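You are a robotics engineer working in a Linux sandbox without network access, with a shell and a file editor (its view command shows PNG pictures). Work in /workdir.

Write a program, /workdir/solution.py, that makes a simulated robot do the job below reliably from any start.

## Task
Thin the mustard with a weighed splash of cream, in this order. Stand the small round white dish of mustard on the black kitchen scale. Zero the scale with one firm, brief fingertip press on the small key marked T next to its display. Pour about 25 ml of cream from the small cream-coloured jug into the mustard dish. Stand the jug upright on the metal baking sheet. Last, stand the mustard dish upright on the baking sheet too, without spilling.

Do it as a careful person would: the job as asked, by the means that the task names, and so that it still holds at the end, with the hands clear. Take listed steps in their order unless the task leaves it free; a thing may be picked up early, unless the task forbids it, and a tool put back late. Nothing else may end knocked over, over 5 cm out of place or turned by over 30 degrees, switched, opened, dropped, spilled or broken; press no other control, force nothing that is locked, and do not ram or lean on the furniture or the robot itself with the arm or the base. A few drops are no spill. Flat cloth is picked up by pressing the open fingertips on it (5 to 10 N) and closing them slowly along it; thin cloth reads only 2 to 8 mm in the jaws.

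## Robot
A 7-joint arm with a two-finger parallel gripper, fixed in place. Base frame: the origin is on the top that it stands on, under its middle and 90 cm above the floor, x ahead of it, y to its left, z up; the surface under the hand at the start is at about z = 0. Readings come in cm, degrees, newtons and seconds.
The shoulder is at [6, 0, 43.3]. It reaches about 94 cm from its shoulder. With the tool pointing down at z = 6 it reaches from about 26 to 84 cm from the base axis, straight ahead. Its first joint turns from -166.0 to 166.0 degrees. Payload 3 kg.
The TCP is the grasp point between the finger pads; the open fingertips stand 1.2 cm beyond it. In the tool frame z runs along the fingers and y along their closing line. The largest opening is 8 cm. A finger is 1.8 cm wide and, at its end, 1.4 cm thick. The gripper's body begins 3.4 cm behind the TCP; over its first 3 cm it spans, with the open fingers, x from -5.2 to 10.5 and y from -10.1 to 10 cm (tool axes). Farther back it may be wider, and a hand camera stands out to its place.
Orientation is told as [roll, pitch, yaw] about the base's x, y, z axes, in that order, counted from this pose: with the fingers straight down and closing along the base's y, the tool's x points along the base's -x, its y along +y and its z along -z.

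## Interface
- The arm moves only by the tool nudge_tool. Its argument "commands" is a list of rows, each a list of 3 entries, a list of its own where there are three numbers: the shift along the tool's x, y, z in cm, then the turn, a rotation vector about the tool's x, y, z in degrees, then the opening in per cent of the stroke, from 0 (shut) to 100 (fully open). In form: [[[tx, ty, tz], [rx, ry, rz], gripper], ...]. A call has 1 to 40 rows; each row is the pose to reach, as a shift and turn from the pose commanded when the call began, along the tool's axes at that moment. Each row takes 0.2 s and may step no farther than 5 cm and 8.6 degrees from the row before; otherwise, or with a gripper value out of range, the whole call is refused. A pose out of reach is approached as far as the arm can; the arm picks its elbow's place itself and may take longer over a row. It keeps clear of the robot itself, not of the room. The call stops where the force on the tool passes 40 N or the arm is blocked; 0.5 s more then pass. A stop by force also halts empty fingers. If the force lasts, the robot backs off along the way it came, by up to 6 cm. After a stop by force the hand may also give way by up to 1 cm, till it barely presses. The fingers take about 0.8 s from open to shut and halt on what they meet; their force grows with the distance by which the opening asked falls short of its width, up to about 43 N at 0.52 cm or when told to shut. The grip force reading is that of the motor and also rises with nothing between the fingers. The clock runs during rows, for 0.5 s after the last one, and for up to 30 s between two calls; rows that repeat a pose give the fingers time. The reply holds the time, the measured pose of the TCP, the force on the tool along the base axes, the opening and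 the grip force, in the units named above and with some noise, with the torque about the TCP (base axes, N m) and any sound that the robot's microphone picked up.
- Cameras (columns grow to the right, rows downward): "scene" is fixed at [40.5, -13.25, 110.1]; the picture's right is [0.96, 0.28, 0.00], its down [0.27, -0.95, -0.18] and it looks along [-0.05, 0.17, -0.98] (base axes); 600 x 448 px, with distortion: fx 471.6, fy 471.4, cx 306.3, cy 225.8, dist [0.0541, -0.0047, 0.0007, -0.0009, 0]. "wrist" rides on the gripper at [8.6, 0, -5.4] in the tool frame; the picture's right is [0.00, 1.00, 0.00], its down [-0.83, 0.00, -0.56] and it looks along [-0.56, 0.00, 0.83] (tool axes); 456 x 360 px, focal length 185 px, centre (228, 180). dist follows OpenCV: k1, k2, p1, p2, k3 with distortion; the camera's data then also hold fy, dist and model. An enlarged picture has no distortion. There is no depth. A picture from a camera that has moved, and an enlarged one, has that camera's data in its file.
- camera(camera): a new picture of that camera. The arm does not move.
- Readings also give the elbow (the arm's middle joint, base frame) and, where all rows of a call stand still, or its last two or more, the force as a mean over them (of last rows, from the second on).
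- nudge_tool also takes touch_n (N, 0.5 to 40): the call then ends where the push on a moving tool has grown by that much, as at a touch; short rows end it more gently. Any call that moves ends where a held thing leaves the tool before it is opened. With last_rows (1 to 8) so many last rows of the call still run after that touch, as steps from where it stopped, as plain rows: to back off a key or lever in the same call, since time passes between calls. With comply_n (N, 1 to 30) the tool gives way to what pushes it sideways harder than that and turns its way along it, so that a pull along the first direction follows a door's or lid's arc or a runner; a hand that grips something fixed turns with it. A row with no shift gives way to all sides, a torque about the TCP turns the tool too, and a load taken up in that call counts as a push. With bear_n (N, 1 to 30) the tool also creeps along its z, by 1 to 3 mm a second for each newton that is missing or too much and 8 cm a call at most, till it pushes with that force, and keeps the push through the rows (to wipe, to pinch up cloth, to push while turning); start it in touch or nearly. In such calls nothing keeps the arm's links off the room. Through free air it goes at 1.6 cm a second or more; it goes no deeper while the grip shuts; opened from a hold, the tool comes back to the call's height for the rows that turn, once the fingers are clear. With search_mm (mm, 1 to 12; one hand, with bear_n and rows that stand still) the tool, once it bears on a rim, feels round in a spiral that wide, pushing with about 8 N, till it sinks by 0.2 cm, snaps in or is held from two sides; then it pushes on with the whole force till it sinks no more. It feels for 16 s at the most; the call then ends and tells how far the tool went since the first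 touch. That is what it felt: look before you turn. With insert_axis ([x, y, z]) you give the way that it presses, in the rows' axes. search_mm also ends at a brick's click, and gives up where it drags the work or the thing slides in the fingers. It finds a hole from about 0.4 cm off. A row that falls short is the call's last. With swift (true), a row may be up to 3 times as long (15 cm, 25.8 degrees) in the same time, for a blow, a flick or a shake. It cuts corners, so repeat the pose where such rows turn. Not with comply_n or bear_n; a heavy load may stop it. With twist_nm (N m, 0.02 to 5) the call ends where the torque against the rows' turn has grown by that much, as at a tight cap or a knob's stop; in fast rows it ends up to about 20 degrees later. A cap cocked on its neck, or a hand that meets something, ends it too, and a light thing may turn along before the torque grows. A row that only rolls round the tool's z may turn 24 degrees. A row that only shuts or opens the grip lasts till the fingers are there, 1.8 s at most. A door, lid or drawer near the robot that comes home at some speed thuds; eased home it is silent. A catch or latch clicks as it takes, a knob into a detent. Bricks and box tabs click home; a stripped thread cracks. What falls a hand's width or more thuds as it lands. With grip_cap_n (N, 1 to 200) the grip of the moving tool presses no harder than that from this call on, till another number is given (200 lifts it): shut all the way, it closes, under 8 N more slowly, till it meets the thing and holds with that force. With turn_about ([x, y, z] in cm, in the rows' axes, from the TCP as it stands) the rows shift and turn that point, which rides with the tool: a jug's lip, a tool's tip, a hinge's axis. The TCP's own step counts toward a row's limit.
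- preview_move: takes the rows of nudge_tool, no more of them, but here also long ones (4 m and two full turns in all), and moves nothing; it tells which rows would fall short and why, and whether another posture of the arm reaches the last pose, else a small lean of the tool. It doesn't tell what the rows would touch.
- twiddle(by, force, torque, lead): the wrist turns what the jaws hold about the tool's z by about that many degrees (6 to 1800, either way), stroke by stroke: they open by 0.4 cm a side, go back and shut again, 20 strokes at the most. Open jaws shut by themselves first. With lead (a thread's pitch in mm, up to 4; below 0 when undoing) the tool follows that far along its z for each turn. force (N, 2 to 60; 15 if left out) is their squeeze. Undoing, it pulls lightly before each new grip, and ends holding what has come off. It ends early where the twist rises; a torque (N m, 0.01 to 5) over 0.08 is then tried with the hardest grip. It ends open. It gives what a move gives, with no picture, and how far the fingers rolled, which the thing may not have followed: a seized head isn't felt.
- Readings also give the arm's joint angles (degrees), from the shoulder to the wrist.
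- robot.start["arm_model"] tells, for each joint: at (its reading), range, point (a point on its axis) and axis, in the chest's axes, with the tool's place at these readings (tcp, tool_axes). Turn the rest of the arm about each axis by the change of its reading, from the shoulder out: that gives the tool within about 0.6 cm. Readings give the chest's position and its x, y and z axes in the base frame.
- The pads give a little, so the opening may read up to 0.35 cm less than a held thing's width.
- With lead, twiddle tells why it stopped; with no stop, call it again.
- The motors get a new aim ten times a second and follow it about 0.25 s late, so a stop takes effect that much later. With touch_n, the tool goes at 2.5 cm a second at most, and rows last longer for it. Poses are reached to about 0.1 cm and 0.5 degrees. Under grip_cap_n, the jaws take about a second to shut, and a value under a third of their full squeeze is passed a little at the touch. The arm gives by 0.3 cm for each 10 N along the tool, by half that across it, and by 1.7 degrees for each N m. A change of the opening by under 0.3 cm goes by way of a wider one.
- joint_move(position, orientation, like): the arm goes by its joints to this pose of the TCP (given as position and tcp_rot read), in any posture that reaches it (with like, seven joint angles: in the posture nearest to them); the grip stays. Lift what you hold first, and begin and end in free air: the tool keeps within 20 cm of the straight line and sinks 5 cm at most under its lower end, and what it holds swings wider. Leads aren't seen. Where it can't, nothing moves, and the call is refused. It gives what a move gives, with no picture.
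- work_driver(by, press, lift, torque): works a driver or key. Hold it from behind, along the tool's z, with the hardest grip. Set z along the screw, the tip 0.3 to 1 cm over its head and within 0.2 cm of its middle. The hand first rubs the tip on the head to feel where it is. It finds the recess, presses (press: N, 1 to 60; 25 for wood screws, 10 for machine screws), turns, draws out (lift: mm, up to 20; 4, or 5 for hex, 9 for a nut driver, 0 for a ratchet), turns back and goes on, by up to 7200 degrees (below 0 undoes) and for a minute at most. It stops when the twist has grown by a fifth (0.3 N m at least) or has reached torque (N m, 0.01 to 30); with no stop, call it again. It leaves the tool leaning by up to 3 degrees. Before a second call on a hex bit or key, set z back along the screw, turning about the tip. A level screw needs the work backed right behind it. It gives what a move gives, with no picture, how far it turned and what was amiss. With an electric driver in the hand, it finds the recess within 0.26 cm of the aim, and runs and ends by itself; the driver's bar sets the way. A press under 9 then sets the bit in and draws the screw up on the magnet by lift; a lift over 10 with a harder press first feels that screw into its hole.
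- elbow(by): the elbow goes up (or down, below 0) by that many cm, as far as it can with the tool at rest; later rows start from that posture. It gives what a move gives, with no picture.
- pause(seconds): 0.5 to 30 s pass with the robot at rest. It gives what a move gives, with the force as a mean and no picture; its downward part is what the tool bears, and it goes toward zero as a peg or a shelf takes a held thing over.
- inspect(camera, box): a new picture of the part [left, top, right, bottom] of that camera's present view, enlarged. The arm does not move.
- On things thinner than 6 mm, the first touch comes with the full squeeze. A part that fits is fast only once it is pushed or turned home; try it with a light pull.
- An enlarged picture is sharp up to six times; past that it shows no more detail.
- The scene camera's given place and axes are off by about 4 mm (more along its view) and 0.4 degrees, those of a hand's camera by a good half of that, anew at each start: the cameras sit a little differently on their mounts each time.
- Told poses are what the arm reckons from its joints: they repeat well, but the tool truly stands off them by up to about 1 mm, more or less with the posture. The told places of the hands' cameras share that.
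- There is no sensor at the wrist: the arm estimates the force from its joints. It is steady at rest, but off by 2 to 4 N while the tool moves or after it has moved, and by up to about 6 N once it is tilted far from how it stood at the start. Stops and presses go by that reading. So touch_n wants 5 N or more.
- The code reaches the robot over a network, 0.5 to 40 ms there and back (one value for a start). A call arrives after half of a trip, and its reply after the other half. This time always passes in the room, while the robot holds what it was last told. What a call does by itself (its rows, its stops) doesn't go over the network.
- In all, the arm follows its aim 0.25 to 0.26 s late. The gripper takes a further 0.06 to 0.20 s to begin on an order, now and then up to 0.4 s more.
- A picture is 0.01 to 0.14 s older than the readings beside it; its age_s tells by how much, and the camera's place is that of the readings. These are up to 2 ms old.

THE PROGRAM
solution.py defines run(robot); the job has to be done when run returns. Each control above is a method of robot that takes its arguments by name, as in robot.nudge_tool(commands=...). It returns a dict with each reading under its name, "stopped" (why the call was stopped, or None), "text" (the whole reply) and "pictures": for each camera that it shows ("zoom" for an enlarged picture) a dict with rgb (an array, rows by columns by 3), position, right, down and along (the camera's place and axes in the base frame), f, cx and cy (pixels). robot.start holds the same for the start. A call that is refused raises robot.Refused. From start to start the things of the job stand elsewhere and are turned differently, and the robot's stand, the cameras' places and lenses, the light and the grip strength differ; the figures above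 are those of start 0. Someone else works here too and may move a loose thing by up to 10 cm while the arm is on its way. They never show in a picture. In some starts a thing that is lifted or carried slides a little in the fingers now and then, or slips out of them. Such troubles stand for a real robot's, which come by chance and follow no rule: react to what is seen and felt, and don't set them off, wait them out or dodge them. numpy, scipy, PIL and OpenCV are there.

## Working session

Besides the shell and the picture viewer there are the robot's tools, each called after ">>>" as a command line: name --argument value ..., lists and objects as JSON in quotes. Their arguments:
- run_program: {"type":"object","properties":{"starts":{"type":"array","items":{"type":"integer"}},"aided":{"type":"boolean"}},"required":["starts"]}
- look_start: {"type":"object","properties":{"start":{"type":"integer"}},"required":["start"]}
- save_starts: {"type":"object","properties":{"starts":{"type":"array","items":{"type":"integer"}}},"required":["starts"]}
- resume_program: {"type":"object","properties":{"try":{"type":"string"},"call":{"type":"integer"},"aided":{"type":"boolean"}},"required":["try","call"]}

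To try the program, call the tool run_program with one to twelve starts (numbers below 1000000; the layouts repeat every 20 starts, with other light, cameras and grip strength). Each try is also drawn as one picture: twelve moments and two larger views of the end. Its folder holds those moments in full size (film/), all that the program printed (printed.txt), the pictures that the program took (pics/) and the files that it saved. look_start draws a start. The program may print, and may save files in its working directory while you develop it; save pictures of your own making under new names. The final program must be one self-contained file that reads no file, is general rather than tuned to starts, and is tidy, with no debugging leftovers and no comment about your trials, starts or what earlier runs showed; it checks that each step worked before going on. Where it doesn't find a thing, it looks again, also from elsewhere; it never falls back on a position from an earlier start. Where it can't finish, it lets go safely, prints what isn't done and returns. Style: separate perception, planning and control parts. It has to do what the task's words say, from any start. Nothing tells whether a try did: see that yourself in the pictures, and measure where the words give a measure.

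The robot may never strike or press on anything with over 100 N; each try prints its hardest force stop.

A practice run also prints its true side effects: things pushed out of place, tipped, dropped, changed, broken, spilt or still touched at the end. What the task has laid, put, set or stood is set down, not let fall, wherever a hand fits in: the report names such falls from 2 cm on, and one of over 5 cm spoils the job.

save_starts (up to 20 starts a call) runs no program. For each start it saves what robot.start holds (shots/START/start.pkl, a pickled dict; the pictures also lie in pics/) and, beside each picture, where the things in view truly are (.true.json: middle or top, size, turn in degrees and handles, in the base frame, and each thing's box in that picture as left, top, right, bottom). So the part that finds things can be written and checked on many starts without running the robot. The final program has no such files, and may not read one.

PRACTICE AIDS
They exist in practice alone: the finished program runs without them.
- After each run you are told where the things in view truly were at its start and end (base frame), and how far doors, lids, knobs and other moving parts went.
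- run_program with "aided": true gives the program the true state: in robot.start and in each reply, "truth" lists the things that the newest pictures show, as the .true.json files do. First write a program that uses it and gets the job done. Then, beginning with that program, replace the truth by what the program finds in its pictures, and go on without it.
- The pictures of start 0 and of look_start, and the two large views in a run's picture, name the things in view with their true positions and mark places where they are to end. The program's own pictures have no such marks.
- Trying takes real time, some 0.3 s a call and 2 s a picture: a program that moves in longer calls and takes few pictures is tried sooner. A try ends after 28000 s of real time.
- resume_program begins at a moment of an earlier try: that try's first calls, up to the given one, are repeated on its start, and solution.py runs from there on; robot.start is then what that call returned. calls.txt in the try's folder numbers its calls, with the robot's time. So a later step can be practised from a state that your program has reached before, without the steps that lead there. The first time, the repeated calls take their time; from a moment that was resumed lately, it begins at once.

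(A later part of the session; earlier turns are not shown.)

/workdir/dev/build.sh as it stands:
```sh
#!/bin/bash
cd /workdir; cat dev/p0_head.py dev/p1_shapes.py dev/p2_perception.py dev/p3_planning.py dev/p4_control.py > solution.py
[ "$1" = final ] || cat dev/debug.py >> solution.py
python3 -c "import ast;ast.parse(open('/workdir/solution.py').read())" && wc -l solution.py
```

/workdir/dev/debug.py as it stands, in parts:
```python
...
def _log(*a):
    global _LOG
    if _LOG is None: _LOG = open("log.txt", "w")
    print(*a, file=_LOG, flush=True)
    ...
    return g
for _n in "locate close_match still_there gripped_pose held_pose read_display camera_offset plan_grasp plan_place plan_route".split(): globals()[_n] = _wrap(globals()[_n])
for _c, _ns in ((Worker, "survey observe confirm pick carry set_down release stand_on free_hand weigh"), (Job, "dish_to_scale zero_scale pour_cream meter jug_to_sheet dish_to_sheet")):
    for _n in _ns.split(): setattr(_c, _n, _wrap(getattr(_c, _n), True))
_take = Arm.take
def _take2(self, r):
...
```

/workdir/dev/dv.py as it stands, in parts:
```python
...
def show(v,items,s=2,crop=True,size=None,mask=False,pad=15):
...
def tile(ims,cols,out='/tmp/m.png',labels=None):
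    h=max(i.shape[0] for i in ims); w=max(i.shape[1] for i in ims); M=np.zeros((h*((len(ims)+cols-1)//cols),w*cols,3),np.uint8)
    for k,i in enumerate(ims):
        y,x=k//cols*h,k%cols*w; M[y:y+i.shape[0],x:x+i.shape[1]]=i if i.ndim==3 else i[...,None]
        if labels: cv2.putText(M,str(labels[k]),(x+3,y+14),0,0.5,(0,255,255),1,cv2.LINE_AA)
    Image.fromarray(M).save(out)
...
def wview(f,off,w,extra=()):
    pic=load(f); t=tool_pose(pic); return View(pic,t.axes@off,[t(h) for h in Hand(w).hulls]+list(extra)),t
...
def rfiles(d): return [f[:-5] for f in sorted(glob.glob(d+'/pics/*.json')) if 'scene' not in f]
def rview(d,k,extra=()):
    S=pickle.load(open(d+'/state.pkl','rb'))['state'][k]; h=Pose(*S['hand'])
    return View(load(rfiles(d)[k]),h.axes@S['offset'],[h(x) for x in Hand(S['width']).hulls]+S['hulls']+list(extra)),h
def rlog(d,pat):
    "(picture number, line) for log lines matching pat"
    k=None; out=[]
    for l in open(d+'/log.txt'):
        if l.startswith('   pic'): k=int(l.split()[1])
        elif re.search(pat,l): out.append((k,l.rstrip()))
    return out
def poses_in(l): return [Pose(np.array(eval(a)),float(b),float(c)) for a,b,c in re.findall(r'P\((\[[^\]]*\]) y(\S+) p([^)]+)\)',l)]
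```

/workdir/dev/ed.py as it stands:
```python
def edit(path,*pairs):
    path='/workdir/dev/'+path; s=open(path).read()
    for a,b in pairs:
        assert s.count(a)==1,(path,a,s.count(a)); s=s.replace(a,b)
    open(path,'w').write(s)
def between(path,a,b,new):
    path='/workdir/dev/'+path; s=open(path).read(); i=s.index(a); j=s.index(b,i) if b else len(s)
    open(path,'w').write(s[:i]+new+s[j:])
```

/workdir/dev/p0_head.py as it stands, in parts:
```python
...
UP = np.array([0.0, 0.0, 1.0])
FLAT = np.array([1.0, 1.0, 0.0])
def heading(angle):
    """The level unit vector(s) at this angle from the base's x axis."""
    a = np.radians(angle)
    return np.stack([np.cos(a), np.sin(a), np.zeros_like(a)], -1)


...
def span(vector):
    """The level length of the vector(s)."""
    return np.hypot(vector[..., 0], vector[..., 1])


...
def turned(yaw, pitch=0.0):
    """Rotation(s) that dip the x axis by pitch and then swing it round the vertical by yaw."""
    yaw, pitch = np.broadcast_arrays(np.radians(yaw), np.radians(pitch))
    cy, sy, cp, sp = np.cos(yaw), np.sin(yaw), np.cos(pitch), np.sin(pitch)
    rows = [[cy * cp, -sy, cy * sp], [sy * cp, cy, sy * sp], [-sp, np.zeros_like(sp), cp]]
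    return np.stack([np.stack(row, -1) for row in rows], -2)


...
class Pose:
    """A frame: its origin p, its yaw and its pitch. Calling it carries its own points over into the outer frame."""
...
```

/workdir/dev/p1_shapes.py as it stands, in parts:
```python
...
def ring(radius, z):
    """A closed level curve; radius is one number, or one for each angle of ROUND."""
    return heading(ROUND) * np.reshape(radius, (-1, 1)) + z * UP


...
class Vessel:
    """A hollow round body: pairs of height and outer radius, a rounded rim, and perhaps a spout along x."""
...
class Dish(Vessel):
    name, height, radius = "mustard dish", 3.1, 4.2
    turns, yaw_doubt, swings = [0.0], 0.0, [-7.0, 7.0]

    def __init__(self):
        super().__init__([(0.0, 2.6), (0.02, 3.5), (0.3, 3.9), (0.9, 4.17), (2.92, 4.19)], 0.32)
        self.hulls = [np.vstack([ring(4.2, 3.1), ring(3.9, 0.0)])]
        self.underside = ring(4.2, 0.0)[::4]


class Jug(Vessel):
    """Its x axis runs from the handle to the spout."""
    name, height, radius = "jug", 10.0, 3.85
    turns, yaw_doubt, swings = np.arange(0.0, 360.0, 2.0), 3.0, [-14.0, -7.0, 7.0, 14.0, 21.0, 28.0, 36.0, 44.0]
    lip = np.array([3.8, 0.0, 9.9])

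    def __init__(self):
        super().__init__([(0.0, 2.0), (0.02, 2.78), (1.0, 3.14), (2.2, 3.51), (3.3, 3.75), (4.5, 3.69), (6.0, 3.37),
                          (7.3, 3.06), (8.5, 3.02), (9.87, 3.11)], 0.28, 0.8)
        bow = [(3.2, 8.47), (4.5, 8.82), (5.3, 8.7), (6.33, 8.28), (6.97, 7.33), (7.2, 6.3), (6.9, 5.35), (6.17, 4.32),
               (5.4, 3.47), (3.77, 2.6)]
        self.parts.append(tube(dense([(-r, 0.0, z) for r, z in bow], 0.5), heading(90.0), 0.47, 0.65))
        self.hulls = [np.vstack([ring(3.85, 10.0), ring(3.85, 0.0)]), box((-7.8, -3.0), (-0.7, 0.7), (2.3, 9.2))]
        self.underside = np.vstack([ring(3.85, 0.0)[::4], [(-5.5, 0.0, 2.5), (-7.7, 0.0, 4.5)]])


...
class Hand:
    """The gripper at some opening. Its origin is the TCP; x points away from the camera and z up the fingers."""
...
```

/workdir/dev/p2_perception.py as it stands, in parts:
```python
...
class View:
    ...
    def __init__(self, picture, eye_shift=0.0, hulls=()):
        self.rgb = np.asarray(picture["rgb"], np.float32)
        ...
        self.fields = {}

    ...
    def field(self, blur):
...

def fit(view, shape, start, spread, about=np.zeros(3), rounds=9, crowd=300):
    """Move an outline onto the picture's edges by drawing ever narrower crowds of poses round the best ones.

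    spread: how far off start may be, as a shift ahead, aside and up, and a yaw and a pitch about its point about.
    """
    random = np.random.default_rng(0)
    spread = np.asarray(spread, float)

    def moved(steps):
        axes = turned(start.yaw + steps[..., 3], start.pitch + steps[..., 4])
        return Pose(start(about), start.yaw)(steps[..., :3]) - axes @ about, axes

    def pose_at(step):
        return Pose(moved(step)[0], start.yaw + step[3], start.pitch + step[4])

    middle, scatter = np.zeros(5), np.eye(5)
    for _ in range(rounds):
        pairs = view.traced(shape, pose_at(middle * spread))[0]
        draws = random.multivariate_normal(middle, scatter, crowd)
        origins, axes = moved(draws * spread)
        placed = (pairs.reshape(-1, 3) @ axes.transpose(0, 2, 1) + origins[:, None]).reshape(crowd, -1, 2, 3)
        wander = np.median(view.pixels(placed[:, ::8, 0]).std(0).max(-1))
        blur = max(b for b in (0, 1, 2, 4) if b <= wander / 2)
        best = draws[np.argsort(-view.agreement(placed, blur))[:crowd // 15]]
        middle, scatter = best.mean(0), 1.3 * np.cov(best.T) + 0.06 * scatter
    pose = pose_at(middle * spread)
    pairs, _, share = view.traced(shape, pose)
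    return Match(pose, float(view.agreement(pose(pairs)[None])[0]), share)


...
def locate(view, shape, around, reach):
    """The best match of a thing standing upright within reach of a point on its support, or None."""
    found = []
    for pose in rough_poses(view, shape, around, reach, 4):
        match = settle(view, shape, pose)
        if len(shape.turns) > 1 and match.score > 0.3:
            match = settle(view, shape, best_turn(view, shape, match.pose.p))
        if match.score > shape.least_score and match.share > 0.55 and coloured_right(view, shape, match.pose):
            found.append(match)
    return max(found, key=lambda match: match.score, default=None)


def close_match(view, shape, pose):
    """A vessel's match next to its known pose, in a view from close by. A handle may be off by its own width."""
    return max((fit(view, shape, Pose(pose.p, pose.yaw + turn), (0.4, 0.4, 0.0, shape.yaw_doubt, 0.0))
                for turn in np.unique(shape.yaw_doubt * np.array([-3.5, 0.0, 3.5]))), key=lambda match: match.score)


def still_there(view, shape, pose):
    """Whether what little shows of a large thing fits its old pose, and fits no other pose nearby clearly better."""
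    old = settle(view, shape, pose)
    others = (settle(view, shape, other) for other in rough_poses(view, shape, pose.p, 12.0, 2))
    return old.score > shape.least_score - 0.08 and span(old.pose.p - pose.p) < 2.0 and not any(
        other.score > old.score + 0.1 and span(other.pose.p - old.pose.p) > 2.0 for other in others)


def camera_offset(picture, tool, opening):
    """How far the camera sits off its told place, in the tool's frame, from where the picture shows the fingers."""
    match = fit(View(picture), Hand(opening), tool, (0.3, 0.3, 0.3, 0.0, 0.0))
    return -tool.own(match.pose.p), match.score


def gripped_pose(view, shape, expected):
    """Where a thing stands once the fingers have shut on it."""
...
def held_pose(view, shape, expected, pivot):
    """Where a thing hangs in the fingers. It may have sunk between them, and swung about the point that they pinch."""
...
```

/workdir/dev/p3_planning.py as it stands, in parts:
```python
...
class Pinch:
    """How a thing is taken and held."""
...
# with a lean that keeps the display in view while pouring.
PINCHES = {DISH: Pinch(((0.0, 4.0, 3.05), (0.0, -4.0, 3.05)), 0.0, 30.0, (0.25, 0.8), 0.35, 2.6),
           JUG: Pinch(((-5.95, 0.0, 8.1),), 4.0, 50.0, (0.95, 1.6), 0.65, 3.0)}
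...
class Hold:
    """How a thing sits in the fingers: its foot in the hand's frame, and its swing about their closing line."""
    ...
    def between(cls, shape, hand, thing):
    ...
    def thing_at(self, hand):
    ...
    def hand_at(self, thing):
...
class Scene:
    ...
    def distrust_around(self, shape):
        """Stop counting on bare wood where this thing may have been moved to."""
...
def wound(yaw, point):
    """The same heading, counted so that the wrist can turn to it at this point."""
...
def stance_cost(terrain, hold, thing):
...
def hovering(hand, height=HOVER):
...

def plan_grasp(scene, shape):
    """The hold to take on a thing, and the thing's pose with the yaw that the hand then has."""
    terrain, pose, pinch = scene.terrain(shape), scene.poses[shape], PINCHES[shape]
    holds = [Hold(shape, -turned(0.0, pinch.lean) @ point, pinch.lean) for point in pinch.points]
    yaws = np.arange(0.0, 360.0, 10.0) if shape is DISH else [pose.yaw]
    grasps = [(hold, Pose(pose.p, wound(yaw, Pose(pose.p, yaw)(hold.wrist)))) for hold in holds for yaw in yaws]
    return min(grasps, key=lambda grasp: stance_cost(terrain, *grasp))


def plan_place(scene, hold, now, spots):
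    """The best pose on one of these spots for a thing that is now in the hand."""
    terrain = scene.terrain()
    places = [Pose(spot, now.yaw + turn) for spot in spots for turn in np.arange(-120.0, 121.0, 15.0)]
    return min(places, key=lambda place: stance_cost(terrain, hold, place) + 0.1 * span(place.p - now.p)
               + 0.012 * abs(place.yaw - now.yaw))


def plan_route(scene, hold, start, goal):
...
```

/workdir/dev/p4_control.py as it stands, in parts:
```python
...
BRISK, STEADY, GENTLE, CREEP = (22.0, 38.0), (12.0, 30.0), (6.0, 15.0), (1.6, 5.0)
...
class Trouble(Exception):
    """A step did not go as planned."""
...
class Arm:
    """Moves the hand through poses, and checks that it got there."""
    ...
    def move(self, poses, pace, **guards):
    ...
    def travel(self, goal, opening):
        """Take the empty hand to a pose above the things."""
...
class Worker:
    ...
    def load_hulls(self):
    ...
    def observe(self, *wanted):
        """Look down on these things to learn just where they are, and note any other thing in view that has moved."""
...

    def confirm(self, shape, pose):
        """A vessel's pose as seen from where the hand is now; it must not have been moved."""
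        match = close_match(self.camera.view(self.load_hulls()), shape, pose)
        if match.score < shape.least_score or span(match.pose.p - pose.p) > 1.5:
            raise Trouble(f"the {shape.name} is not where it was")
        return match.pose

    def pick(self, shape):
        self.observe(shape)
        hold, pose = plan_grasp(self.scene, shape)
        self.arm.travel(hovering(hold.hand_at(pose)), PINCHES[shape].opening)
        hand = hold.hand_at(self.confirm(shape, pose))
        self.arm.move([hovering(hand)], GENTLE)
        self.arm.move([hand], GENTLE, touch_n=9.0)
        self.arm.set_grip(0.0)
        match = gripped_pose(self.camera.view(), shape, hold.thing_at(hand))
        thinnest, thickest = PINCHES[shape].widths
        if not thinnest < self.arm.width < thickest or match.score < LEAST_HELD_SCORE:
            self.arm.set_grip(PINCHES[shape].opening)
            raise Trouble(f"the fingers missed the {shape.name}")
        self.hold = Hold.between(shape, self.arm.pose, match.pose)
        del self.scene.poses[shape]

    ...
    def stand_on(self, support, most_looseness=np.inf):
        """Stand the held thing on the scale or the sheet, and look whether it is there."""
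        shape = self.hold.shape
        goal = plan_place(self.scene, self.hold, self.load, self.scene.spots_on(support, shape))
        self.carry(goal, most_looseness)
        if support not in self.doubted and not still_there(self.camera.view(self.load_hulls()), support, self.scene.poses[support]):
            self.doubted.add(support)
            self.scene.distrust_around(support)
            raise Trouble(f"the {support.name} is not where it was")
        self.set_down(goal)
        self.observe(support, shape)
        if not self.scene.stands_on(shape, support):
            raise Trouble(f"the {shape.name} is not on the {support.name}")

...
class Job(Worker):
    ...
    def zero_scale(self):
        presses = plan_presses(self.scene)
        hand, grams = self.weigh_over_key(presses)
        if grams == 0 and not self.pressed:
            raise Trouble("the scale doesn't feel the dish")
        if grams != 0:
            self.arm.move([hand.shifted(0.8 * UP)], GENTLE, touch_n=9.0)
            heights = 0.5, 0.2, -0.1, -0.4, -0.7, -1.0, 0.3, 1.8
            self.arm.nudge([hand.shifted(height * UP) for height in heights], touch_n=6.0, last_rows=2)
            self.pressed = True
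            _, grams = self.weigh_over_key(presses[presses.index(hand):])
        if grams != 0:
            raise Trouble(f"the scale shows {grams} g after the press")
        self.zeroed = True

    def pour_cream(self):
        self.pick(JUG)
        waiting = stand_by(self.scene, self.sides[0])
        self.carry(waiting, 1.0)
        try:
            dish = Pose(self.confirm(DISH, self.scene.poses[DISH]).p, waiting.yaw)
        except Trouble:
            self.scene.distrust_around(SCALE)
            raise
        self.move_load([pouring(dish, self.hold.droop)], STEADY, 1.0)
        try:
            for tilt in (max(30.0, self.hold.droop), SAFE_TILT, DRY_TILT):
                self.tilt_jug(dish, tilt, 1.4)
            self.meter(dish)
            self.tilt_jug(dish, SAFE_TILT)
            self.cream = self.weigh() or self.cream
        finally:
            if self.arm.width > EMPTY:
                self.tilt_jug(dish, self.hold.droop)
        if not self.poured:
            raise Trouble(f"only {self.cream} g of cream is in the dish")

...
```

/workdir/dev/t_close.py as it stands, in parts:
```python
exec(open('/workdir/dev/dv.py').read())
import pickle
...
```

```bash
cd /workdir; grep -E "DROPPED|locate view mustard|close_match|gripped|plan_grasp|HOLD" runs/017_start58/log.txt | cut -c1-170 | head -70; grep -h "close_match view mustard" runs/01[016]*/log.txt | sed 's/.* s\([0-9.]*\) sh.*/\1/' | sort | head -12 | tr '\n' ' '; ls runs/017_start58
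```

```text
      locate view mustard dish [37.13, 21.8, 0.0] 50.00 -> M(P([57.7, 21.9, 0.0] y0 p0) s0.61 sh1.00)
      locate view mustard dish [57.67, 21.92, 1.8] 3.00 -> M(P([56.8, 21.5, 1.8] y0 p0) s0.78 sh1.00)
      locate view mustard dish [40.44, -16.06, 0.4] 50.00 -> M(P([57.2, 23.0, 0.4] y0 p0) s0.65 sh1.00)
      locate view mustard dish [57.19, 22.98, 1.8] 3.00 -> M(P([56.7, 21.9, 1.8] y0 p0) s0.81 sh1.00)
      locate view mustard dish [56.68, 21.87, 1.8] 14.00 -> M(P([56.6, 21.7, 1.8] y0 p0) s0.72 sh1.00)
      plan_grasp Scene mustard dish -> [H([0.0, -4.0, -3.05] sw0.0 L0.00) P([56.6, 21.7, 1.8] y30 p0)]
      close_match view mustard dish P([56.6, 21.7, 1.8] y30 p0) -> M(P([56.7, 21.7, 1.8] y30 p0) s0.84 sh1.00)
      gripped_pose view mustard dish P([56.7, 21.7, 1.8] y30 p0) -> M(P([56.7, 21.8, 1.9] y31 p0) s0.91 sh0.76)
DROPPED (44.0, 7.0)
      locate view mustard dish [37.13, 21.8, 0.0] 50.00 -> M(P([44.1, 5.2, 0.0] y0 p0) s0.54 sh1.00)
      locate view mustard dish [44.05, 5.23, 0.4] 3.00 -> M(P([44.0, 5.5, 0.4] y0 p0) s0.59 sh1.00)
      locate view mustard dish [40.44, -16.06, 0.4] 50.00 -> M(P([44.2, 5.9, 0.4] y0 p0) s0.56 sh1.00)
      locate view mustard dish [43.97, 5.46, 0.4] 14.00 -> M(P([44.0, 5.3, 0.4] y0 p0) s0.65 sh1.00)
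      plan_grasp Scene mustard dish -> [H([0.0, -4.0, -3.05] sw0.0 L0.00) P([44.0, 5.3, 0.4] y-30 p0)]
      close_match view mustard dish P([44.0, 5.3, 0.4] y-30 p0) -> M(P([44.2, 5.5, 0.4] y-30 p0) s0.40 sh1.00)
      locate view mustard dish [37.13, 21.8, 0.0] 50.00 -> M(P([44.4, 4.0, 0.0] y0 p0) s0.57 sh1.00)
      locate view mustard dish [44.38, 4.0, 0.4] 3.00 -> M(P([43.9, 5.1, 0.4] y0 p0) s0.57 sh1.00)
      locate view mustard dish [40.44, -16.06, 0.4] 50.00 -> M(P([44.2, 5.4, 0.4] y0 p0) s0.57 sh1.00)
      locate view mustard dish [44.03, 5.28, 0.4] 14.00 -> M(P([44.1, 4.7, 0.4] y0 p0) s0.68 sh1.00)
      plan_grasp Scene mustard dish -> [H([0.0, 4.0, -3.05] sw0.0 L0.00) P([44.1, 4.7, 0.4] y-10 p0)]
      close_match view mustard dish P([44.1, 4.7, 0.4] y-10 p0) -> M(P([44.4, 5.2, 0.4] y-10 p0) s0.53 sh1.00)
      gripped_pose view mustard dish P([44.4, 5.2, 0.4] y-10 p0) -> M(P([44.8, 5.1, 0.4] y-9 p0) s0.41 sh0.84)
   HOLD H([0.06, 4.08, -3.67] sw3.2 L1.74)
   HOLD H([0.03, 3.99, -3.38] sw1.9 L0.94)
      locate view mustard dish [40.14, -4.63, 0.4] 14.00 -> M(P([39.9, -4.9, 0.4] y0 p0) s0.74 sh1.00)
      locate view mustard dish [39.86, -4.9, 0.4] 14.00 -> M(P([39.8, -4.8, 0.4] y0 p0) s0.73 sh1.00)
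      locate view mustard dish [39.83, -4.78, 0.4] 14.00 -> M(P([40.0, -5.0, 0.4] y0 p0) s0.75 sh1.00)
      plan_grasp Scene mustard dish -> [H([0.0, -4.0, -3.05] sw0.0 L0.00) P([40.0, -5.0, 0.4] y-20 p0)]
      close_match view mustard dish P([40.0, -5.0, 0.4] y-20 p0) -> M(P([40.0, -4.7, 0.4] y-20 p0) s0.77 sh1.00)
      gripped_pose view mustard dish P([40.0, -4.7, 0.4] y-20 p0) -> M(P([40.1, -4.5, 0.5] y-22 p0) s0.83 sh0.74)
DROPPED (40.5, 20.0)
      locate view mustard dish [37.13, 21.8, 0.0] 50.00 -> M(P([39.2, 19.4, 0.0] y0 p0) s0.65 sh1.00)
      locate view mustard dish [40.44, -16.06, 0.4] 50.00 -> M(P([38.9, 20.2, 0.4] y0 p0) s0.55 sh1.00)
      locate view mustard dish [38.94, 20.19, 0.0] 3.00 -> M(P([39.0, 20.5, 0.0] y0 p0) s0.55 sh1.00)
      locate view mustard dish [39.22, 19.36, 0.0] 14.00 -> M(P([39.1, 19.7, 0.0] y0 p0) s0.69 sh1.00)
      plan_grasp Scene mustard dish -> [H([0.0, -4.0, -3.05] sw0.0 L0.00) P([39.1, 19.7, 0.0] y40 p0)]
      close_match view mustard dish P([39.1, 19.7, 0.0] y40 p0) -> M(P([38.9, 19.9, 0.0] y40 p0) s0.56 sh1.00)
      gripped_pose view mustard dish P([38.9, 19.9, 0.0] y40 p0) -> M(P([38.9, 20.1, -0.5] y42 p0) s0.42 sh0.81)
   HOLD H([0.38, -3.91, -3.31] sw-5.3 L0.81)
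   HOLD H([0.92, -3.84, -3.1] sw-14.4 L0.52)
   HOLD H([1.13, -3.82, -4.7] sw-8.2 L5.02)
      locate view mustard dish [40.9, -1.43, 0.4] 14.00 -> M(P([40.6, -1.7, 0.4] y0 p0) s0.72 sh1.00)
      locate view mustard dish [40.65, -1.67, 0.4] 14.00 -> M(P([40.6, -1.8, 0.4] y0 p0) s0.72 sh1.00)
      locate view mustard dish [40.6, -1.78, 0.4] 14.00 -> M(P([40.6, -1.8, 0.4] y0 p0) s0.73 sh1.00)
      plan_grasp Scene mustard dish -> [H([0.0, 4.0, -3.05] sw0.0 L0.00) P([40.6, -1.8, 0.4] y0 p0)]
      close_match view mustard dish P([40.6, -1.8, 0.4] y0 p0) -> M(P([40.8, -1.6, 0.4] y0 p0) s0.76 sh1.00)
      gripped_pose view mustard dish P([40.8, -1.6, 0.4] y0 p0) -> M(P([40.8, -1.7, 0.5] y-2 p0) s0.71 sh0.78)
DROPPED (52.0, 12.0)
      locate view mustard dish [37.13, 21.8, 0.0] 50.00 -> M(P([51.9, 11.6, 0.0] y0 p0) s0.57 sh1.00)
      locate view mustard dish [40.44, -16.06, 0.4] 50.00 -> M(P([52.6, 12.2, 0.4] y0 p0) s0.55 sh1.00)
      locate view mustard dish [52.56, 12.18, 0.0] 3.00 -> M(P([53.2, 13.4, 0.0] y0 p0) s0.53 sh1.00)
      locate view mustard dish [51.87, 11.63, 0.0] 14.00 -> M(P([52.1, 11.8, 0.0] y0 p0) s0.62 sh1.00)
      plan_grasp Scene mustard dish -> [H([0.0, -4.0, -3.05] sw0.0 L0.00) P([52.1, 11.8, 0.0] y20 p0)]
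      close_match view mustard dish P([52.1, 11.8, 0.0] y20 p0) -> M(P([52.7, 11.5, 0.0] y20 p0) s0.47 sh1.00)
      locate view mustard dish [37.13, 21.8, 0.0] 50.00 -> M(P([53.1, 11.7, 0.0] y0 p0) s0.63 sh1.00)
      locate view mustard dish [40.44, -16.06, 0.4] 50.00 -> M(P([52.6, 12.3, 0.4] y0 p0) s0.55 sh1.00)
      locate view mustard dish [52.61, 12.3, 0.0] 3.00 -> M(P([52.7, 12.5, 0.0] y0 p0) s0.53 sh1.00)
      locate view mustard dish [52.07, 11.76, 0.0] 14.00 -> M(P([52.0, 11.8, 0.0] y0 p0) s0.58 sh1.00)
      plan_grasp Scene mustard dish -> [H([0.0, -4.0, -3.05] sw0.0 L0.00) P([52.0, 11.8, 0.0] y20 p0)]
      close_match view mustard dish P([52.0, 11.8, 0.0] y20 p0) -> M(P([52.7, 11.4, 0.0] y20 p0) s0.47 sh1.00)
      locate view mustard dish [37.13, 21.8, 0.0] 50.00 -> M(P([51.9, 11.7, 0.0] y0 p0) s0.58 sh1.00)
      locate view mustard dish [40.44, -16.06, 0.4] 50.00 -> M(P([52.5, 12.3, 0.4] y0 p0) s0.56 sh1.00)
      locate view mustard dish [52.52, 12.27, 0.0] 3.00 -> M(P([52.6, 12.5, 0.0] y0 p0) s0.54 sh1.00)
      locate view mustard dish [51.97, 11.84, 0.0] 14.00 -> M(P([52.0, 11.8, 0.0] y0 p0) s0.57 sh1.00)
      plan_grasp Scene mustard dish -> [H([0.0, -4.0, -3.05] sw0.0 L0.00) P([52.0, 11.8, 0.0] y20 p0)]
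      close_match view mustard dish P([52.0, 11.8, 0.0] y20 p0) -> M(P([52.8, 11.3, 0.0] y20 p0) s0.48 sh1.00)
      locate view mustard dish [37.13, 21.8, 0.0] 50.00 -> M(P([51.9, 11.7, 0.0] y0 p0) s0.58 sh1.00)
      locate view mustard dish [40.44, -16.06, 0.4] 50.00 -> M(P([52.5, 12.2, 0.4] y0 p0) s0.60 sh1.00)
      locate view mustard dish [52.54, 12.22, 0.0] 3.00 -> M(P([52.6, 12.4, 0.0] y0 p0) s0.58 sh1.00)
      locate view mustard dish [52.05, 11.79, 0.0] 14.00 -> M(P([52.0, 11.8, 0.0] y0 p0) s0.58 sh1.00)
0.60 0.62 0.62 0.62 0.63 0.63 0.65 0.65 0.66 0.66 0.68 0.69 calls.txt
film
film.png
log.txt
pics
printed.txt
solution.py
```

```bash
cd /workdir; cat > /tmp/t18.py <<'E'
exec(open('/workdir/dev/dv.py').read())
from multiprocessing import Pool
def perched_match(view, shape, pose):
    rim = shape.height * UP
    starts = [(pose.yaw, 0.0, z) for z in (0.0, 0.9, 1.8)] + [(yaw, 18.0, 1.0) for yaw in np.arange(0.0, 360.0, 60.0)]
    found=[]
    for yaw, tilt, z in starts:
        start = Pose(pose.p * FLAT + z * UP + rim - turned(yaw, tilt) @ rim, yaw, tilt)
        found.append(fit(view, shape, start, (0.5, 0.5, 0.3, 15.0 if tilt else 0., 3.0 if tilt else 0.), rim))
    return found
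def S(m): return '%s y%.0f p%.0f s%.2f'%(m.pose(1.55*UP).round(1),m.pose.yaw,m.pose.pitch,m.score)
def one(a):
    d,k,l,off=a
    v,t=wview(rfiles(d)[k],off,2.4); P=poses_in(l); t0=time.time()
    F=sorted(perched_match(v,DISH,P[0]),key=lambda m:-m.score)
    return '%s %d flat %s | '%(d[-2:],k,l[l.rindex(' s0'):][:6])+' | '.join(S(m) for m in F[:3])+' %.1fs'%(time.time()-t0), show(v,[(DISH,F[0].pose)],size=300)
jobs=[]
for d in ['runs/017_start58']+sorted(glob.glob('runs/016*'))[:3]:
    O=[(float(re.search(r'\] ([-\d.]+)\]',l)[1]),np.array(eval(re.search(r'-> \[(\[[^\]]*\])',l)[1]))) for k,l in [(0,l) for l in open(d+'/log.txt') if 'camera_offset' in l]]
    off=max(O,key=lambda o:o[0])[1]
    jobs+=[(d,k,l,off) for k,l in rlog(d,'close_match view mustard')[:12]]
with Pool(2) as P: R=P.map(one,jobs)
for r,_ in R: print(r)
tile([i for _,i in R[:12]],4)
E
python3 /tmp/t18.py; ls runs/017_start58/pics | head -5
```

```text
58 4 flat  s0.84 | [56.6 21.7  3.6] y70 p0 s0.99 | [56.6 21.7  3.5] y30 p0 s0.97 | [56.6 21.7  3.5] y30 p0 s0.97 3.2s
58 12 flat  s0.40 | [44.   5.6  2.9] y271 p15 s0.99 | [44.   5.6  2.9] y271 p15 s0.99 | [44.   5.6  2.9] y-88 p15 s0.98 3.1s
58 16 flat  s0.53 | [44.1  5.4  2.8] y269 p14 s0.90 | [44.   5.4  2.9] y275 p15 s0.89 | [44.   5.4  2.9] y-85 p15 s0.89 2.0s
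58 26 flat  s0.77 | [40.  -4.6  2.1] y-20 p0 s0.86 | [40.  -4.6  2.1] y-20 p0 s0.86 | [40.  -4.6  2.1] y-20 p0 s0.86 2.4s
58 34 flat  s0.56 | [39.2 19.8  2.8] y169 p19 s0.88 | [39.2 19.8  2.7] y168 p20 s0.87 | [39.4 19.7  2.5] y160 p25 s0.82 3.1s
58 46 flat  s0.76 | [40.8 -1.6  1.9] y260 p-2 s0.81 | [40.7 -1.6  1.9] y189 p-2 s0.80 | [40.8 -1.5  1.6] y0 p0 s0.79 2.5s
58 54 flat  s0.47 | [52.  11.9  3.6] y-11 p0 s0.98 | [52.  11.9  3.6] y20 p0 s0.98 | [52.  11.8  3.6] y20 p0 s0.98 2.2s
58 58 flat  s0.47 | [52.  11.8  3.5] y20 p0 s0.96 | [52.  11.8  3.5] y20 p0 s0.96 | [52.1 11.8  3.4] y248 p2 s0.85 2.0s
58 62 flat  s0.48 | [52.  11.8  3.6] y20 p0 s0.97 | [52.  11.8  3.6] y20 p0 s0.97 | [52.  11.8  3.6] y20 p0 s0.97 2.4s
58 66 flat  s0.48 | [52.  11.9  3.5] y20 p0 s0.96 | [52.  11.9  3.5] y20 p0 s0.96 | [52.1 11.8  3.4] y260 p2 s0.81 2.0s
58 70 flat  s0.47 | [52.1 11.9  3.6] y20 p0 s0.97 | [52.1 11.9  3.6] y12 p1 s0.97 | [52.1 11.8  3.5] y20 p0 s0.96 2.0s
58 74 flat  s0.47 | [52.1 11.9  3.5] y27 p0 s0.97 | [52.1 11.9  3.5] y20 p0 s0.96 | [52.1 11.9  3.5] y20 p0 s0.96 2.2s
26 4 flat  s0.71 | [56.2 -8.5  1.9] y-20 p0 s0.88 | [56.2 -8.5  1.8] y188 p-0 s0.88 | [56.2 -8.5  1.9] y-20 p0 s0.88 2.2s
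26 24 flat  s0.72 | [ 51.9 -28.1   3.6] y0 p0 s0.82 | [ 51.9 -28.1   3.6] y0 p0 s0.82 | [ 51.8 -28.1   3.6] y240 p3 s0.78 2.2s
26 60 flat  s0.69 | [ 52.1 -28.    3.7] y-30 p0 s0.90 | [ 52.1 -28.    3.7] y-30 p0 s0.90 | [ 52.  -28.    3.7] y255 p2 s0.88 2.2s
26 66 flat  s0.71 | [ 43.2 -27.2   3.7] y-30 p0 s0.90 | [ 43.2 -27.2   3.7] y-30 p0 s0.90 | [ 43.2 -27.2   3.6] y-30 p0 s0.90 2.5s
44 4 flat  s0.70 | [36.4 44.2  2. ] y30 p0 s0.85 | [36.4 44.2  2. ] y30 p0 s0.85 | [36.4 44.2  1.9] y131 p0 s0.84 2.2s
44 26 flat  s0.62 | [56.2 16.3  3.8] y0 p0 s0.75 | [56.2 16.3  3.8] y0 p0 s0.75 | [56.6 16.4  3.4] y72 p4 s0.69 2.6s
44 60 flat  s0.63 | [56.4 16.7  3.8] y20 p0 s0.83 | [56.4 16.7  3.8] y20 p0 s0.83 | [56.3 16.7  3.7] y300 p5 s0.74 2.4s
45 4 flat  s0.72 | [54.4 35.1  1.9] y150 p0 s0.83 | [54.4 35.1  1.9] y150 p0 s0.83 | [54.5 35.1  2. ] y150 p0 s0.82 2.4s
45 24 flat  s0.60 | [56.1 16.5  3.8] y0 p0 s0.75 | [56.5 16.7  3.3] y1 p3 s0.72 | [56.1 16.6  3.8] y282 p8 s0.72 2.2s
45 57 flat  s0.65 | [56.4 16.8  3.8] y20 p0 s0.85 | [56.4 16.8  3.8] y20 p0 s0.85 | [56.5 16.8  3.7] y250 p1 s0.81 2.3s
152_wrist.json
152_wrist.png
156_wrist.json
156_wrist.png
159_wrist.json
```

View /tmp/m.png

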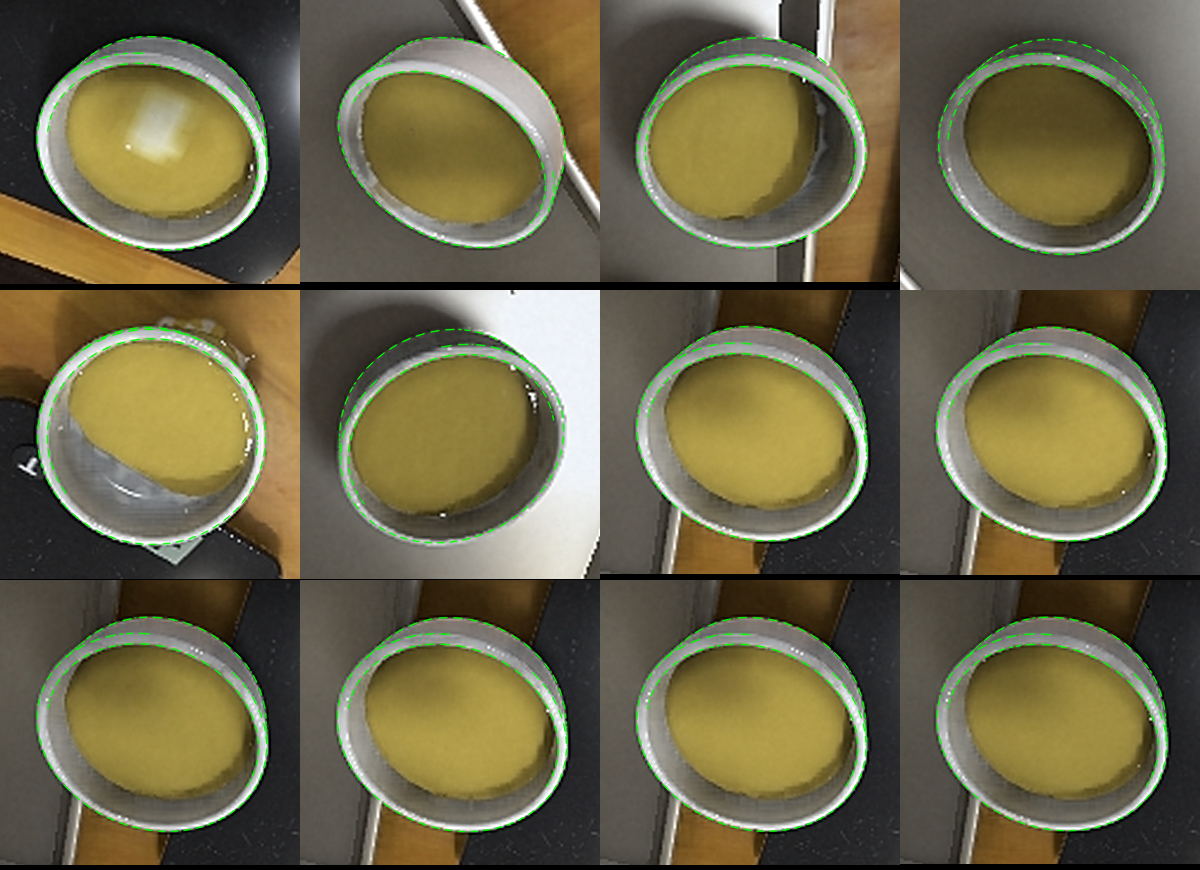

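```bash
cd /workdir; cat > /tmp/t19.py <<'E'
exec(open('/workdir/dev/dv.py').read())
from multiprocessing import Pool
data={'close':[], 'far':[], 'held':[]}
for d in sorted(glob.glob('runs/016*'))+['runs/011_start%d'%i for i in (41,48,51,55,59)]:
    for key,pat,n in (('close','close_match view mustard',(0,-1)),('far','locate view mustard.*14.00 -> M',(0,-1)),('held','gripped_pose view mustard',(0,-1))):
        L=rlog(d,pat)
        for j in (n if L else ()):
            k,l=L[j]; v,h=rview(d,k); v.field(0); P=poses_in(l); data[key].append((v,P[0] if key=='held' else P[-1]))
def make(dr,wall,dz):
    D=Dish(); Vessel.__init__(D,[(0.0, 2.6), (0.02, 3.5+dr), (0.3, 3.9+dr), (0.9, 4.17+dr), (2.92+dz, 4.19+dr)], wall); return D
def one(a):
    D=make(*a); out=[]
    for key,L in data.items():
        M=[fit(v,D,p,(0.15,0.15,0,0,0),rounds=5,crowd=90) for v,p in L]
        Z=[fit(v,D,m.pose,(0.1,0.1,0.2,0,0),rounds=7,crowd=120).pose.p[2]-p.p[2] for (v,p),m in zip(L,M)] if key!='far' else [0]
        out.append('%s %.2f min %.2f dz %.2f+-%.2f'%(key,np.mean([m.score for m in M]),min(m.score for m in M),np.mean(Z),np.std(Z)))
    return a,out
with Pool(2) as P:
    for r in P.imap(one,[(0,.32,0),(.04,.32,0),(.08,.32,0),(.04,.4,0),(.08,.4,0),(.12,.4,0),(.08,.48,0),(.04,.36,.08),(.06,.38,.08),(.06,.38,.16),(.1,.44,.08),(0.02,.34,.16)]): print(*r,flush=True)
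E
time python3 /tmp/t19.py
```

```text
(0, 0.32, 0) ['close 0.75 min 0.63 dz 0.30+-0.07', 'far 0.73 min 0.65 dz 0.00+-0.00', 'held 0.68 min 0.60 dz 0.15+-0.04']
(0.04, 0.32, 0) ['close 0.85 min 0.74 dz 0.16+-0.07', 'far 0.73 min 0.63 dz 0.00+-0.00', 'held 0.75 min 0.65 dz 0.11+-0.04']
(0.08, 0.32, 0) ['close 0.88 min 0.79 dz 0.02+-0.07', 'far 0.73 min 0.62 dz 0.00+-0.00', 'held 0.81 min 0.69 dz 0.06+-0.03']
(0.04, 0.4, 0) ['close 0.86 min 0.79 dz 0.20+-0.06', 'far 0.74 min 0.61 dz 0.00+-0.00', 'held 0.84 min 0.74 dz 0.06+-0.04']
(0.08, 0.4, 0) ['close 0.92 min 0.84 dz 0.06+-0.07', 'far 0.76 min 0.62 dz 0.00+-0.00', 'held 0.89 min 0.81 dz 0.02+-0.04']
(0.12, 0.4, 0) ['close 0.91 min 0.76 dz -0.08+-0.07', 'far 0.75 min 0.63 dz 0.00+-0.00', 'held 0.89 min 0.78 dz -0.02+-0.03']
(0.08, 0.48, 0) ['close 0.87 min 0.77 dz 0.08+-0.07', 'far 0.78 min 0.62 dz 0.00+-0.00', 'held 0.75 min 0.67 dz -0.06+-0.07']
(0.04, 0.36, 0.08) ['close 0.91 min 0.83 dz 0.09+-0.07', 'far 0.73 min 0.62 dz 0.00+-0.00', 'held 0.85 min 0.74 dz -0.02+-0.04']
(0.06, 0.38, 0.08) ['close 0.93 min 0.83 dz 0.04+-0.07', 'far 0.74 min 0.63 dz 0.00+-0.00', 'held 0.81 min 0.66 dz -0.05+-0.04']
(0.06, 0.38, 0.16) ['close 0.91 min 0.78 dz -0.06+-0.06', 'far 0.74 min 0.63 dz 0.00+-0.00', 'held 0.62 min 0.53 dz -0.13+-0.04']
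(0.1, 0.44, 0.08) ['close 0.90 min 0.72 dz -0.08+-0.07', 'far 0.77 min 0.63 dz 0.00+-0.00', 'held 0.66 min 0.57 dz -0.12+-0.04']
(0.02, 0.34, 0.16) ['close 0.90 min 0.82 dz 0.07+-0.06', 'far 0.73 min 0.64 dz 0.00+-0.00', 'held 0.72 min 0.58 dz -0.08+-0.04']
real	0m42.074s
user	1m7.055s
sys	0m0.697s
```

```bash
cd /workdir; sed -e 's/view mustard/view jug/g' /tmp/t19.py > /tmp/t20.py; python3 - <<'E'
s=open('/tmp/t20.py').read()
a=s.index('def make'); b=s.index('def one')
s=s[:a]+'''def make(dr,wall,dz):
    D=Jug(); h=D.parts[1]; Vessel.__init__(D,[(z+dz*(z>9),r+dr) for z,r in [(0.0, 2.0), (0.02, 2.78), (1.0, 3.14), (2.2, 3.51), (3.3, 3.75), (4.5, 3.69), (6.0, 3.37),(7.3, 3.06), (8.5, 3.02), (9.87, 3.11)]], wall,0.8); D.parts.append(h); return D
'''+s[b:]
s=s.replace('(0.15,0.15,0,0,0)','(0.15,0.15,0,1,0)').replace('for j in (n if L else ())','for j in (n[:1] if L else ())')
s=s[:s.index('with Pool')]+'''with Pool(2) as P:
    for r in P.imap(one,[(0,.28,0),(.04,.28,0),(.04,.34,0),(.08,.34,0),(0,.34,0),(.04,.4,0),(0,.28,.08),(.03,.33,.08),(-.04,.28,0),(.03,.33,-.08)]): print(*r,flush=True)
'''
open('/tmp/t20.py','w').write(s)
E
python3 /tmp/t20.py
```

```text
(0, 0.28, 0) ['close 0.74 min 0.63 dz 0.13+-0.05', 'far 0.70 min 0.62 dz 0.00+-0.00', 'held 0.64 min 0.60 dz 0.08+-0.06']
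(0.04, 0.28, 0) ['close 0.75 min 0.66 dz 0.08+-0.05', 'far 0.70 min 0.64 dz 0.00+-0.00', 'held 0.63 min 0.58 dz 0.08+-0.06']
(0.04, 0.34, 0) ['close 0.77 min 0.67 dz 0.05+-0.05', 'far 0.72 min 0.63 dz 0.00+-0.00', 'held 0.69 min 0.63 dz 0.03+-0.06']
(0.08, 0.34, 0) ['close 0.76 min 0.68 dz -0.01+-0.05', 'far 0.71 min 0.64 dz 0.00+-0.00', 'held 0.66 min 0.60 dz 0.03+-0.06']
(0, 0.34, 0) ['close 0.76 min 0.65 dz 0.10+-0.05', 'far 0.71 min 0.63 dz 0.00+-0.00', 'held 0.70 min 0.65 dz 0.08+-0.04']
(0.04, 0.4, 0) ['close 0.77 min 0.69 dz -0.01+-0.09', 'far 0.72 min 0.63 dz 0.00+-0.00', 'held 0.74 min 0.65 dz -0.01+-0.03']
(0, 0.28, 0.08) ['close 0.79 min 0.67 dz 0.03+-0.05', 'far 0.70 min 0.61 dz 0.00+-0.00', 'held 0.75 min 0.67 dz 0.01+-0.02']
(0.03, 0.33, 0.08) ['close 0.78 min 0.70 dz -0.03+-0.05', 'far 0.72 min 0.64 dz 0.00+-0.00', 'held 0.72 min 0.66 dz -0.03+-0.02']
(-0.04, 0.28, 0) ['close 0.70 min 0.59 dz 0.17+-0.05', 'far 0.67 min 0.61 dz 0.00+-0.00', 'held 0.65 min 0.60 dz 0.08+-0.06']
(0.03, 0.33, -0.08) ['close 0.71 min 0.61 dz 0.16+-0.04', 'far 0.72 min 0.62 dz 0.00+-0.00', 'held 0.61 min 0.59 dz 0.14+-0.06']
```

```bash
cd /workdir; cat > /tmp/e6.py <<'E'
exec(open('/workdir/dev/ed.py').read())
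edit('p1_shapes.py',
('super().__init__([(0.0, 2.6), (0.02, 3.5), (0.3, 3.9), (0.9, 4.17), (2.92, 4.19)], 0.32)','super().__init__([(0.0, 2.6), (0.02, 3.6), (0.3, 4.0), (0.9, 4.26), (2.92, 4.28)], 0.4)'),
('[np.vstack([ring(4.2, 3.1), ring(3.9, 0.0)])]','[np.vstack([ring(4.3, 3.1), ring(4.0, 0.0)])]'),
('ring(4.2, 0.0)[::4]','ring(4.3, 0.0)[::4]'),
('''    name, height, radius = "mustard dish", 3.1, 4.2
''','''    name, height, least_close_score = "mustard dish", 3.1, 0.65
'''),
('''    name, height, radius = "jug", 10.0, 3.85
''','''    name, height, least_close_score = "jug", 10.0, 0.5
'''),
('''[(0.0, 2.0), (0.02, 2.78), (1.0, 3.14), (2.2, 3.51), (3.3, 3.75), (4.5, 3.69), (6.0, 3.37),
                          (7.3, 3.06), (8.5, 3.02), (9.87, 3.11)], 0.28, 0.8)''','''[(0.0, 2.0), (0.02, 2.8), (1.0, 3.16), (2.2, 3.53), (3.3, 3.77), (4.5, 3.71), (6.0, 3.39),
                          (7.3, 3.08), (8.5, 3.04), (9.93, 3.13)], 0.32, 0.8)'''))
between('p2_perception.py','def close_match(','def still_there(','''def close_pose(view, shape, pose, least_score):
    """A vessel's pose next to its known one, in a view from close by, or None. A handle may be off by its own width."""
    starts = [Pose(pose.p, pose.yaw + turn, pose.pitch) for turn in np.unique(shape.yaw_doubt * np.array([-3.5, 0, 3.5]))]
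    match = best_of(fit(view, shape, start, (0.4, 0.4, 0.0, shape.yaw_doubt, 0.0)) for start in starts)
    return match.pose if match.score > least_score and span(match.pose.p - pose.p) < 1.5 else None


def perched_pose(view, pose):
    """The dish's pose next to a rough one, if it has come to lie across an edge: raised, or leaning any way."""
    rim = DISH.height * UP
    ways = [(0.0, 0.0, 0.4), (0.0, 0.0, 1.8)] + [(yaw, 18.0, 1.0) for yaw in np.arange(0.0, 360.0, 60.0)]
    starts = [Pose(pose.p * FLAT + z * UP + rim - turned(yaw, tilt) @ rim, yaw, tilt) for yaw, tilt, z in ways]
    return best_of(fit(view, DISH, start, (0.5, 0.5, 0.3, start.pitch, start.pitch / 6), rim) for start in starts).pose


''')
edit('p2_perception.py',
('''def fit(view, shape, start''','''def best_of(matches):
    return max(matches, key=lambda match: match.score, default=None)


def fit(view, shape, start'''),
('    return max(found, key=lambda match: match.score, default=None)\n\n\ndef close_pose','    return best_of(found)\n\n\ndef close_pose'))
edit('p3_planning.py',
('Pinch(((0.0, 4.0, 3.05), (0.0, -4.0, 3.05)), 0.0, 30.0, (0.25, 0.8), 0.35, 2.6)','Pinch(((0.0, 4.05, 3.05), (0.0, -4.05, 3.05)), 0.0, 30.0, (0.25, 0.8), 0.45, 2.6)'))
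between('p3_planning.py','def plan_grasp(','def plan_place(','''def plan_grasp(scene, shape):
    """The hold to take on a thing, and the thing's pose with the yaw that the hand then has.

    The dish may be taken from any side that keeps the fingers' closing line level.
    """
    terrain, pose, pinch = scene.terrain(shape), scene.poses[shape], PINCHES[shape]
    holds = [Hold(shape, -turned(0.0, pinch.lean) @ point, pinch.lean) for point in pinch.points]
    grasps = []
    for hold, turn in product(holds, np.arange(0.0, 360.0, 10.0) if shape is DISH else [0.0]):
        pitch, roll, _ = pose.pitch * heading(turn)
        if abs(roll) < 3.5:
            yaw = wound(pose.yaw + turn, Pose(pose.p, pose.yaw + turn)(hold.wrist))
            grasps.append((hold, Pose(pose.p, yaw, pitch)))
    return min(grasps, key=lambda grasp: stance_cost(terrain, *grasp))


''')
between('p4_control.py','    def confirm(self','        self.arm.move([hovering(hand)], GENTLE)','''    def doubt(self, shape):
        """Break off to look whether a thing has been moved, unless that was done for it before."""
        if shape not in self.doubted:
            self.doubted.add(shape)
            self.scene.distrust_around(shape)
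            raise Trouble(f"the {shape.name} may have been moved")

    def approach(self, shape):
        """Hover over a thing, ready to come down on it. Tells the hold to take, and the thing's pose as seen from there."""
        for _ in range(2):
            hold, expected = plan_grasp(self.scene, shape)
            self.arm.travel(hovering(hold.hand_at(expected)), PINCHES[shape].opening)
            view = self.camera.view()
            pose = close_pose(view, shape, expected, shape.least_close_score)
            if pose:
                return hold, pose
            if shape is DISH:
                self.scene.poses[DISH] = perched_pose(view, expected)
        raise Trouble(f"the {shape.name} is not where it was")

    def pick(self, shape):
        self.observe(shape)
        hold, pose = self.approach(shape)
        hand = hold.hand_at(pose)
''')
edit('p4_control.py',
('gripped_pose(self.camera.view(), shape, hold.thing_at(hand))','gripped_pose(self.camera.view(), shape, pose)'),
('''        if support not in self.doubted and not still_there(self.camera.view(self.load_hulls()), support, self.scene.poses[support]):
            self.doubted.add(support)
            self.scene.distrust_around(support)
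            raise Trouble(f"the {support.name} is not where it was")
''','''        if not still_there(self.camera.view(self.load_hulls()), support, self.scene.poses[support]):
            self.doubt(support)
'''),
('''            raise Trouble("the scale doesn't feel the dish")
        if grams != 0:
            self.arm.move''','''            self.doubt(DISH)
        if grams != 0 or not self.pressed:
            self.arm.move'''),
('''        try:
            dish = Pose(self.confirm(DISH, self.scene.poses[DISH]).p, waiting.yaw)
        except Trouble:
            self.scene.distrust_around(SCALE)
            raise
''','''        dish = close_pose(self.camera.view(self.load_hulls()), DISH, Pose(self.scene.poses[DISH].p, waiting.yaw), 0.5)
        if dish is None:
            self.scene.distrust_around(SCALE)
            raise Trouble(f"the {DISH.name} is not where it was")
'''))
edit('debug.py',('locate close_match','locate close_pose perched_pose'),('observe confirm','observe approach'),
('_take = Arm.take','''_best_of = best_of
def best_of(ms):
    m = _best_of(ms)
    if m: _log("        best %.2f" % m.score)
    return m
_take = Arm.take'''))
edit('lg',("-e held_pose","-e held_pose -e ' best '"))
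E
python3 /tmp/e6.py; grep -n "radius\b" dev/p[234]*.py | head; cat > /tmp/t21.py <<'E'
exec(open('/workdir/dev/dv.py').read())
d='runs/016_start45'; ims=[]; lab=[]
for k,l in rlog(d,'held_pose view jug')[:4]:
    v,h=rview(d,k); P=poses_in(l); m=held_pose(v,JUG,P[0],h(Hand.pivot)); H=Hold.between(JUG,h,m.pose)
    print(k,l[-60:],'->',round(m.score,2),H.hand.p.round(2),round(H.swing,1))
    ims.append(show(v,[(JUG,m.pose)],crop=False,s=1.5)); lab.append(k)
tile(ims,2,labels=lab)
E
python3 /tmp/t21.py
```

```text
dev/p4_control.py:123:    def close_up(self, point, radius, hulls=()):
dev/p4_control.py:125:        corners = self.first_view.pixels(self.first_hand(self.arm.pose.own(point + ring(radius, 0.0))))
20 5.86, 13.35] -> M(P([41.9, 41.9, 4.7] y-45 p1) s0.61 sh0.44) -> 0.6 [-5.8   0.06  8.24] 4.2
21  37.8, 13.32] -> M(P([41.8, 38.8, 5.2] y11 p2) s0.40 sh0.42) -> 0.37 [-5.78  0.08  8.14] 3.4
22 4.15, 12.74] -> M(P([42.5, 28.7, 4.4] y50 p-2) s0.57 sh0.45) -> 0.58 [-5.75  0.09  8.12] 3.5
23 11.88, 13.42] -> M(P([42.1, 16.0, 4.4] y58 p4) s0.60 sh0.52) -> 0.58 [-5.74  0.15  8.24] 7.5
```

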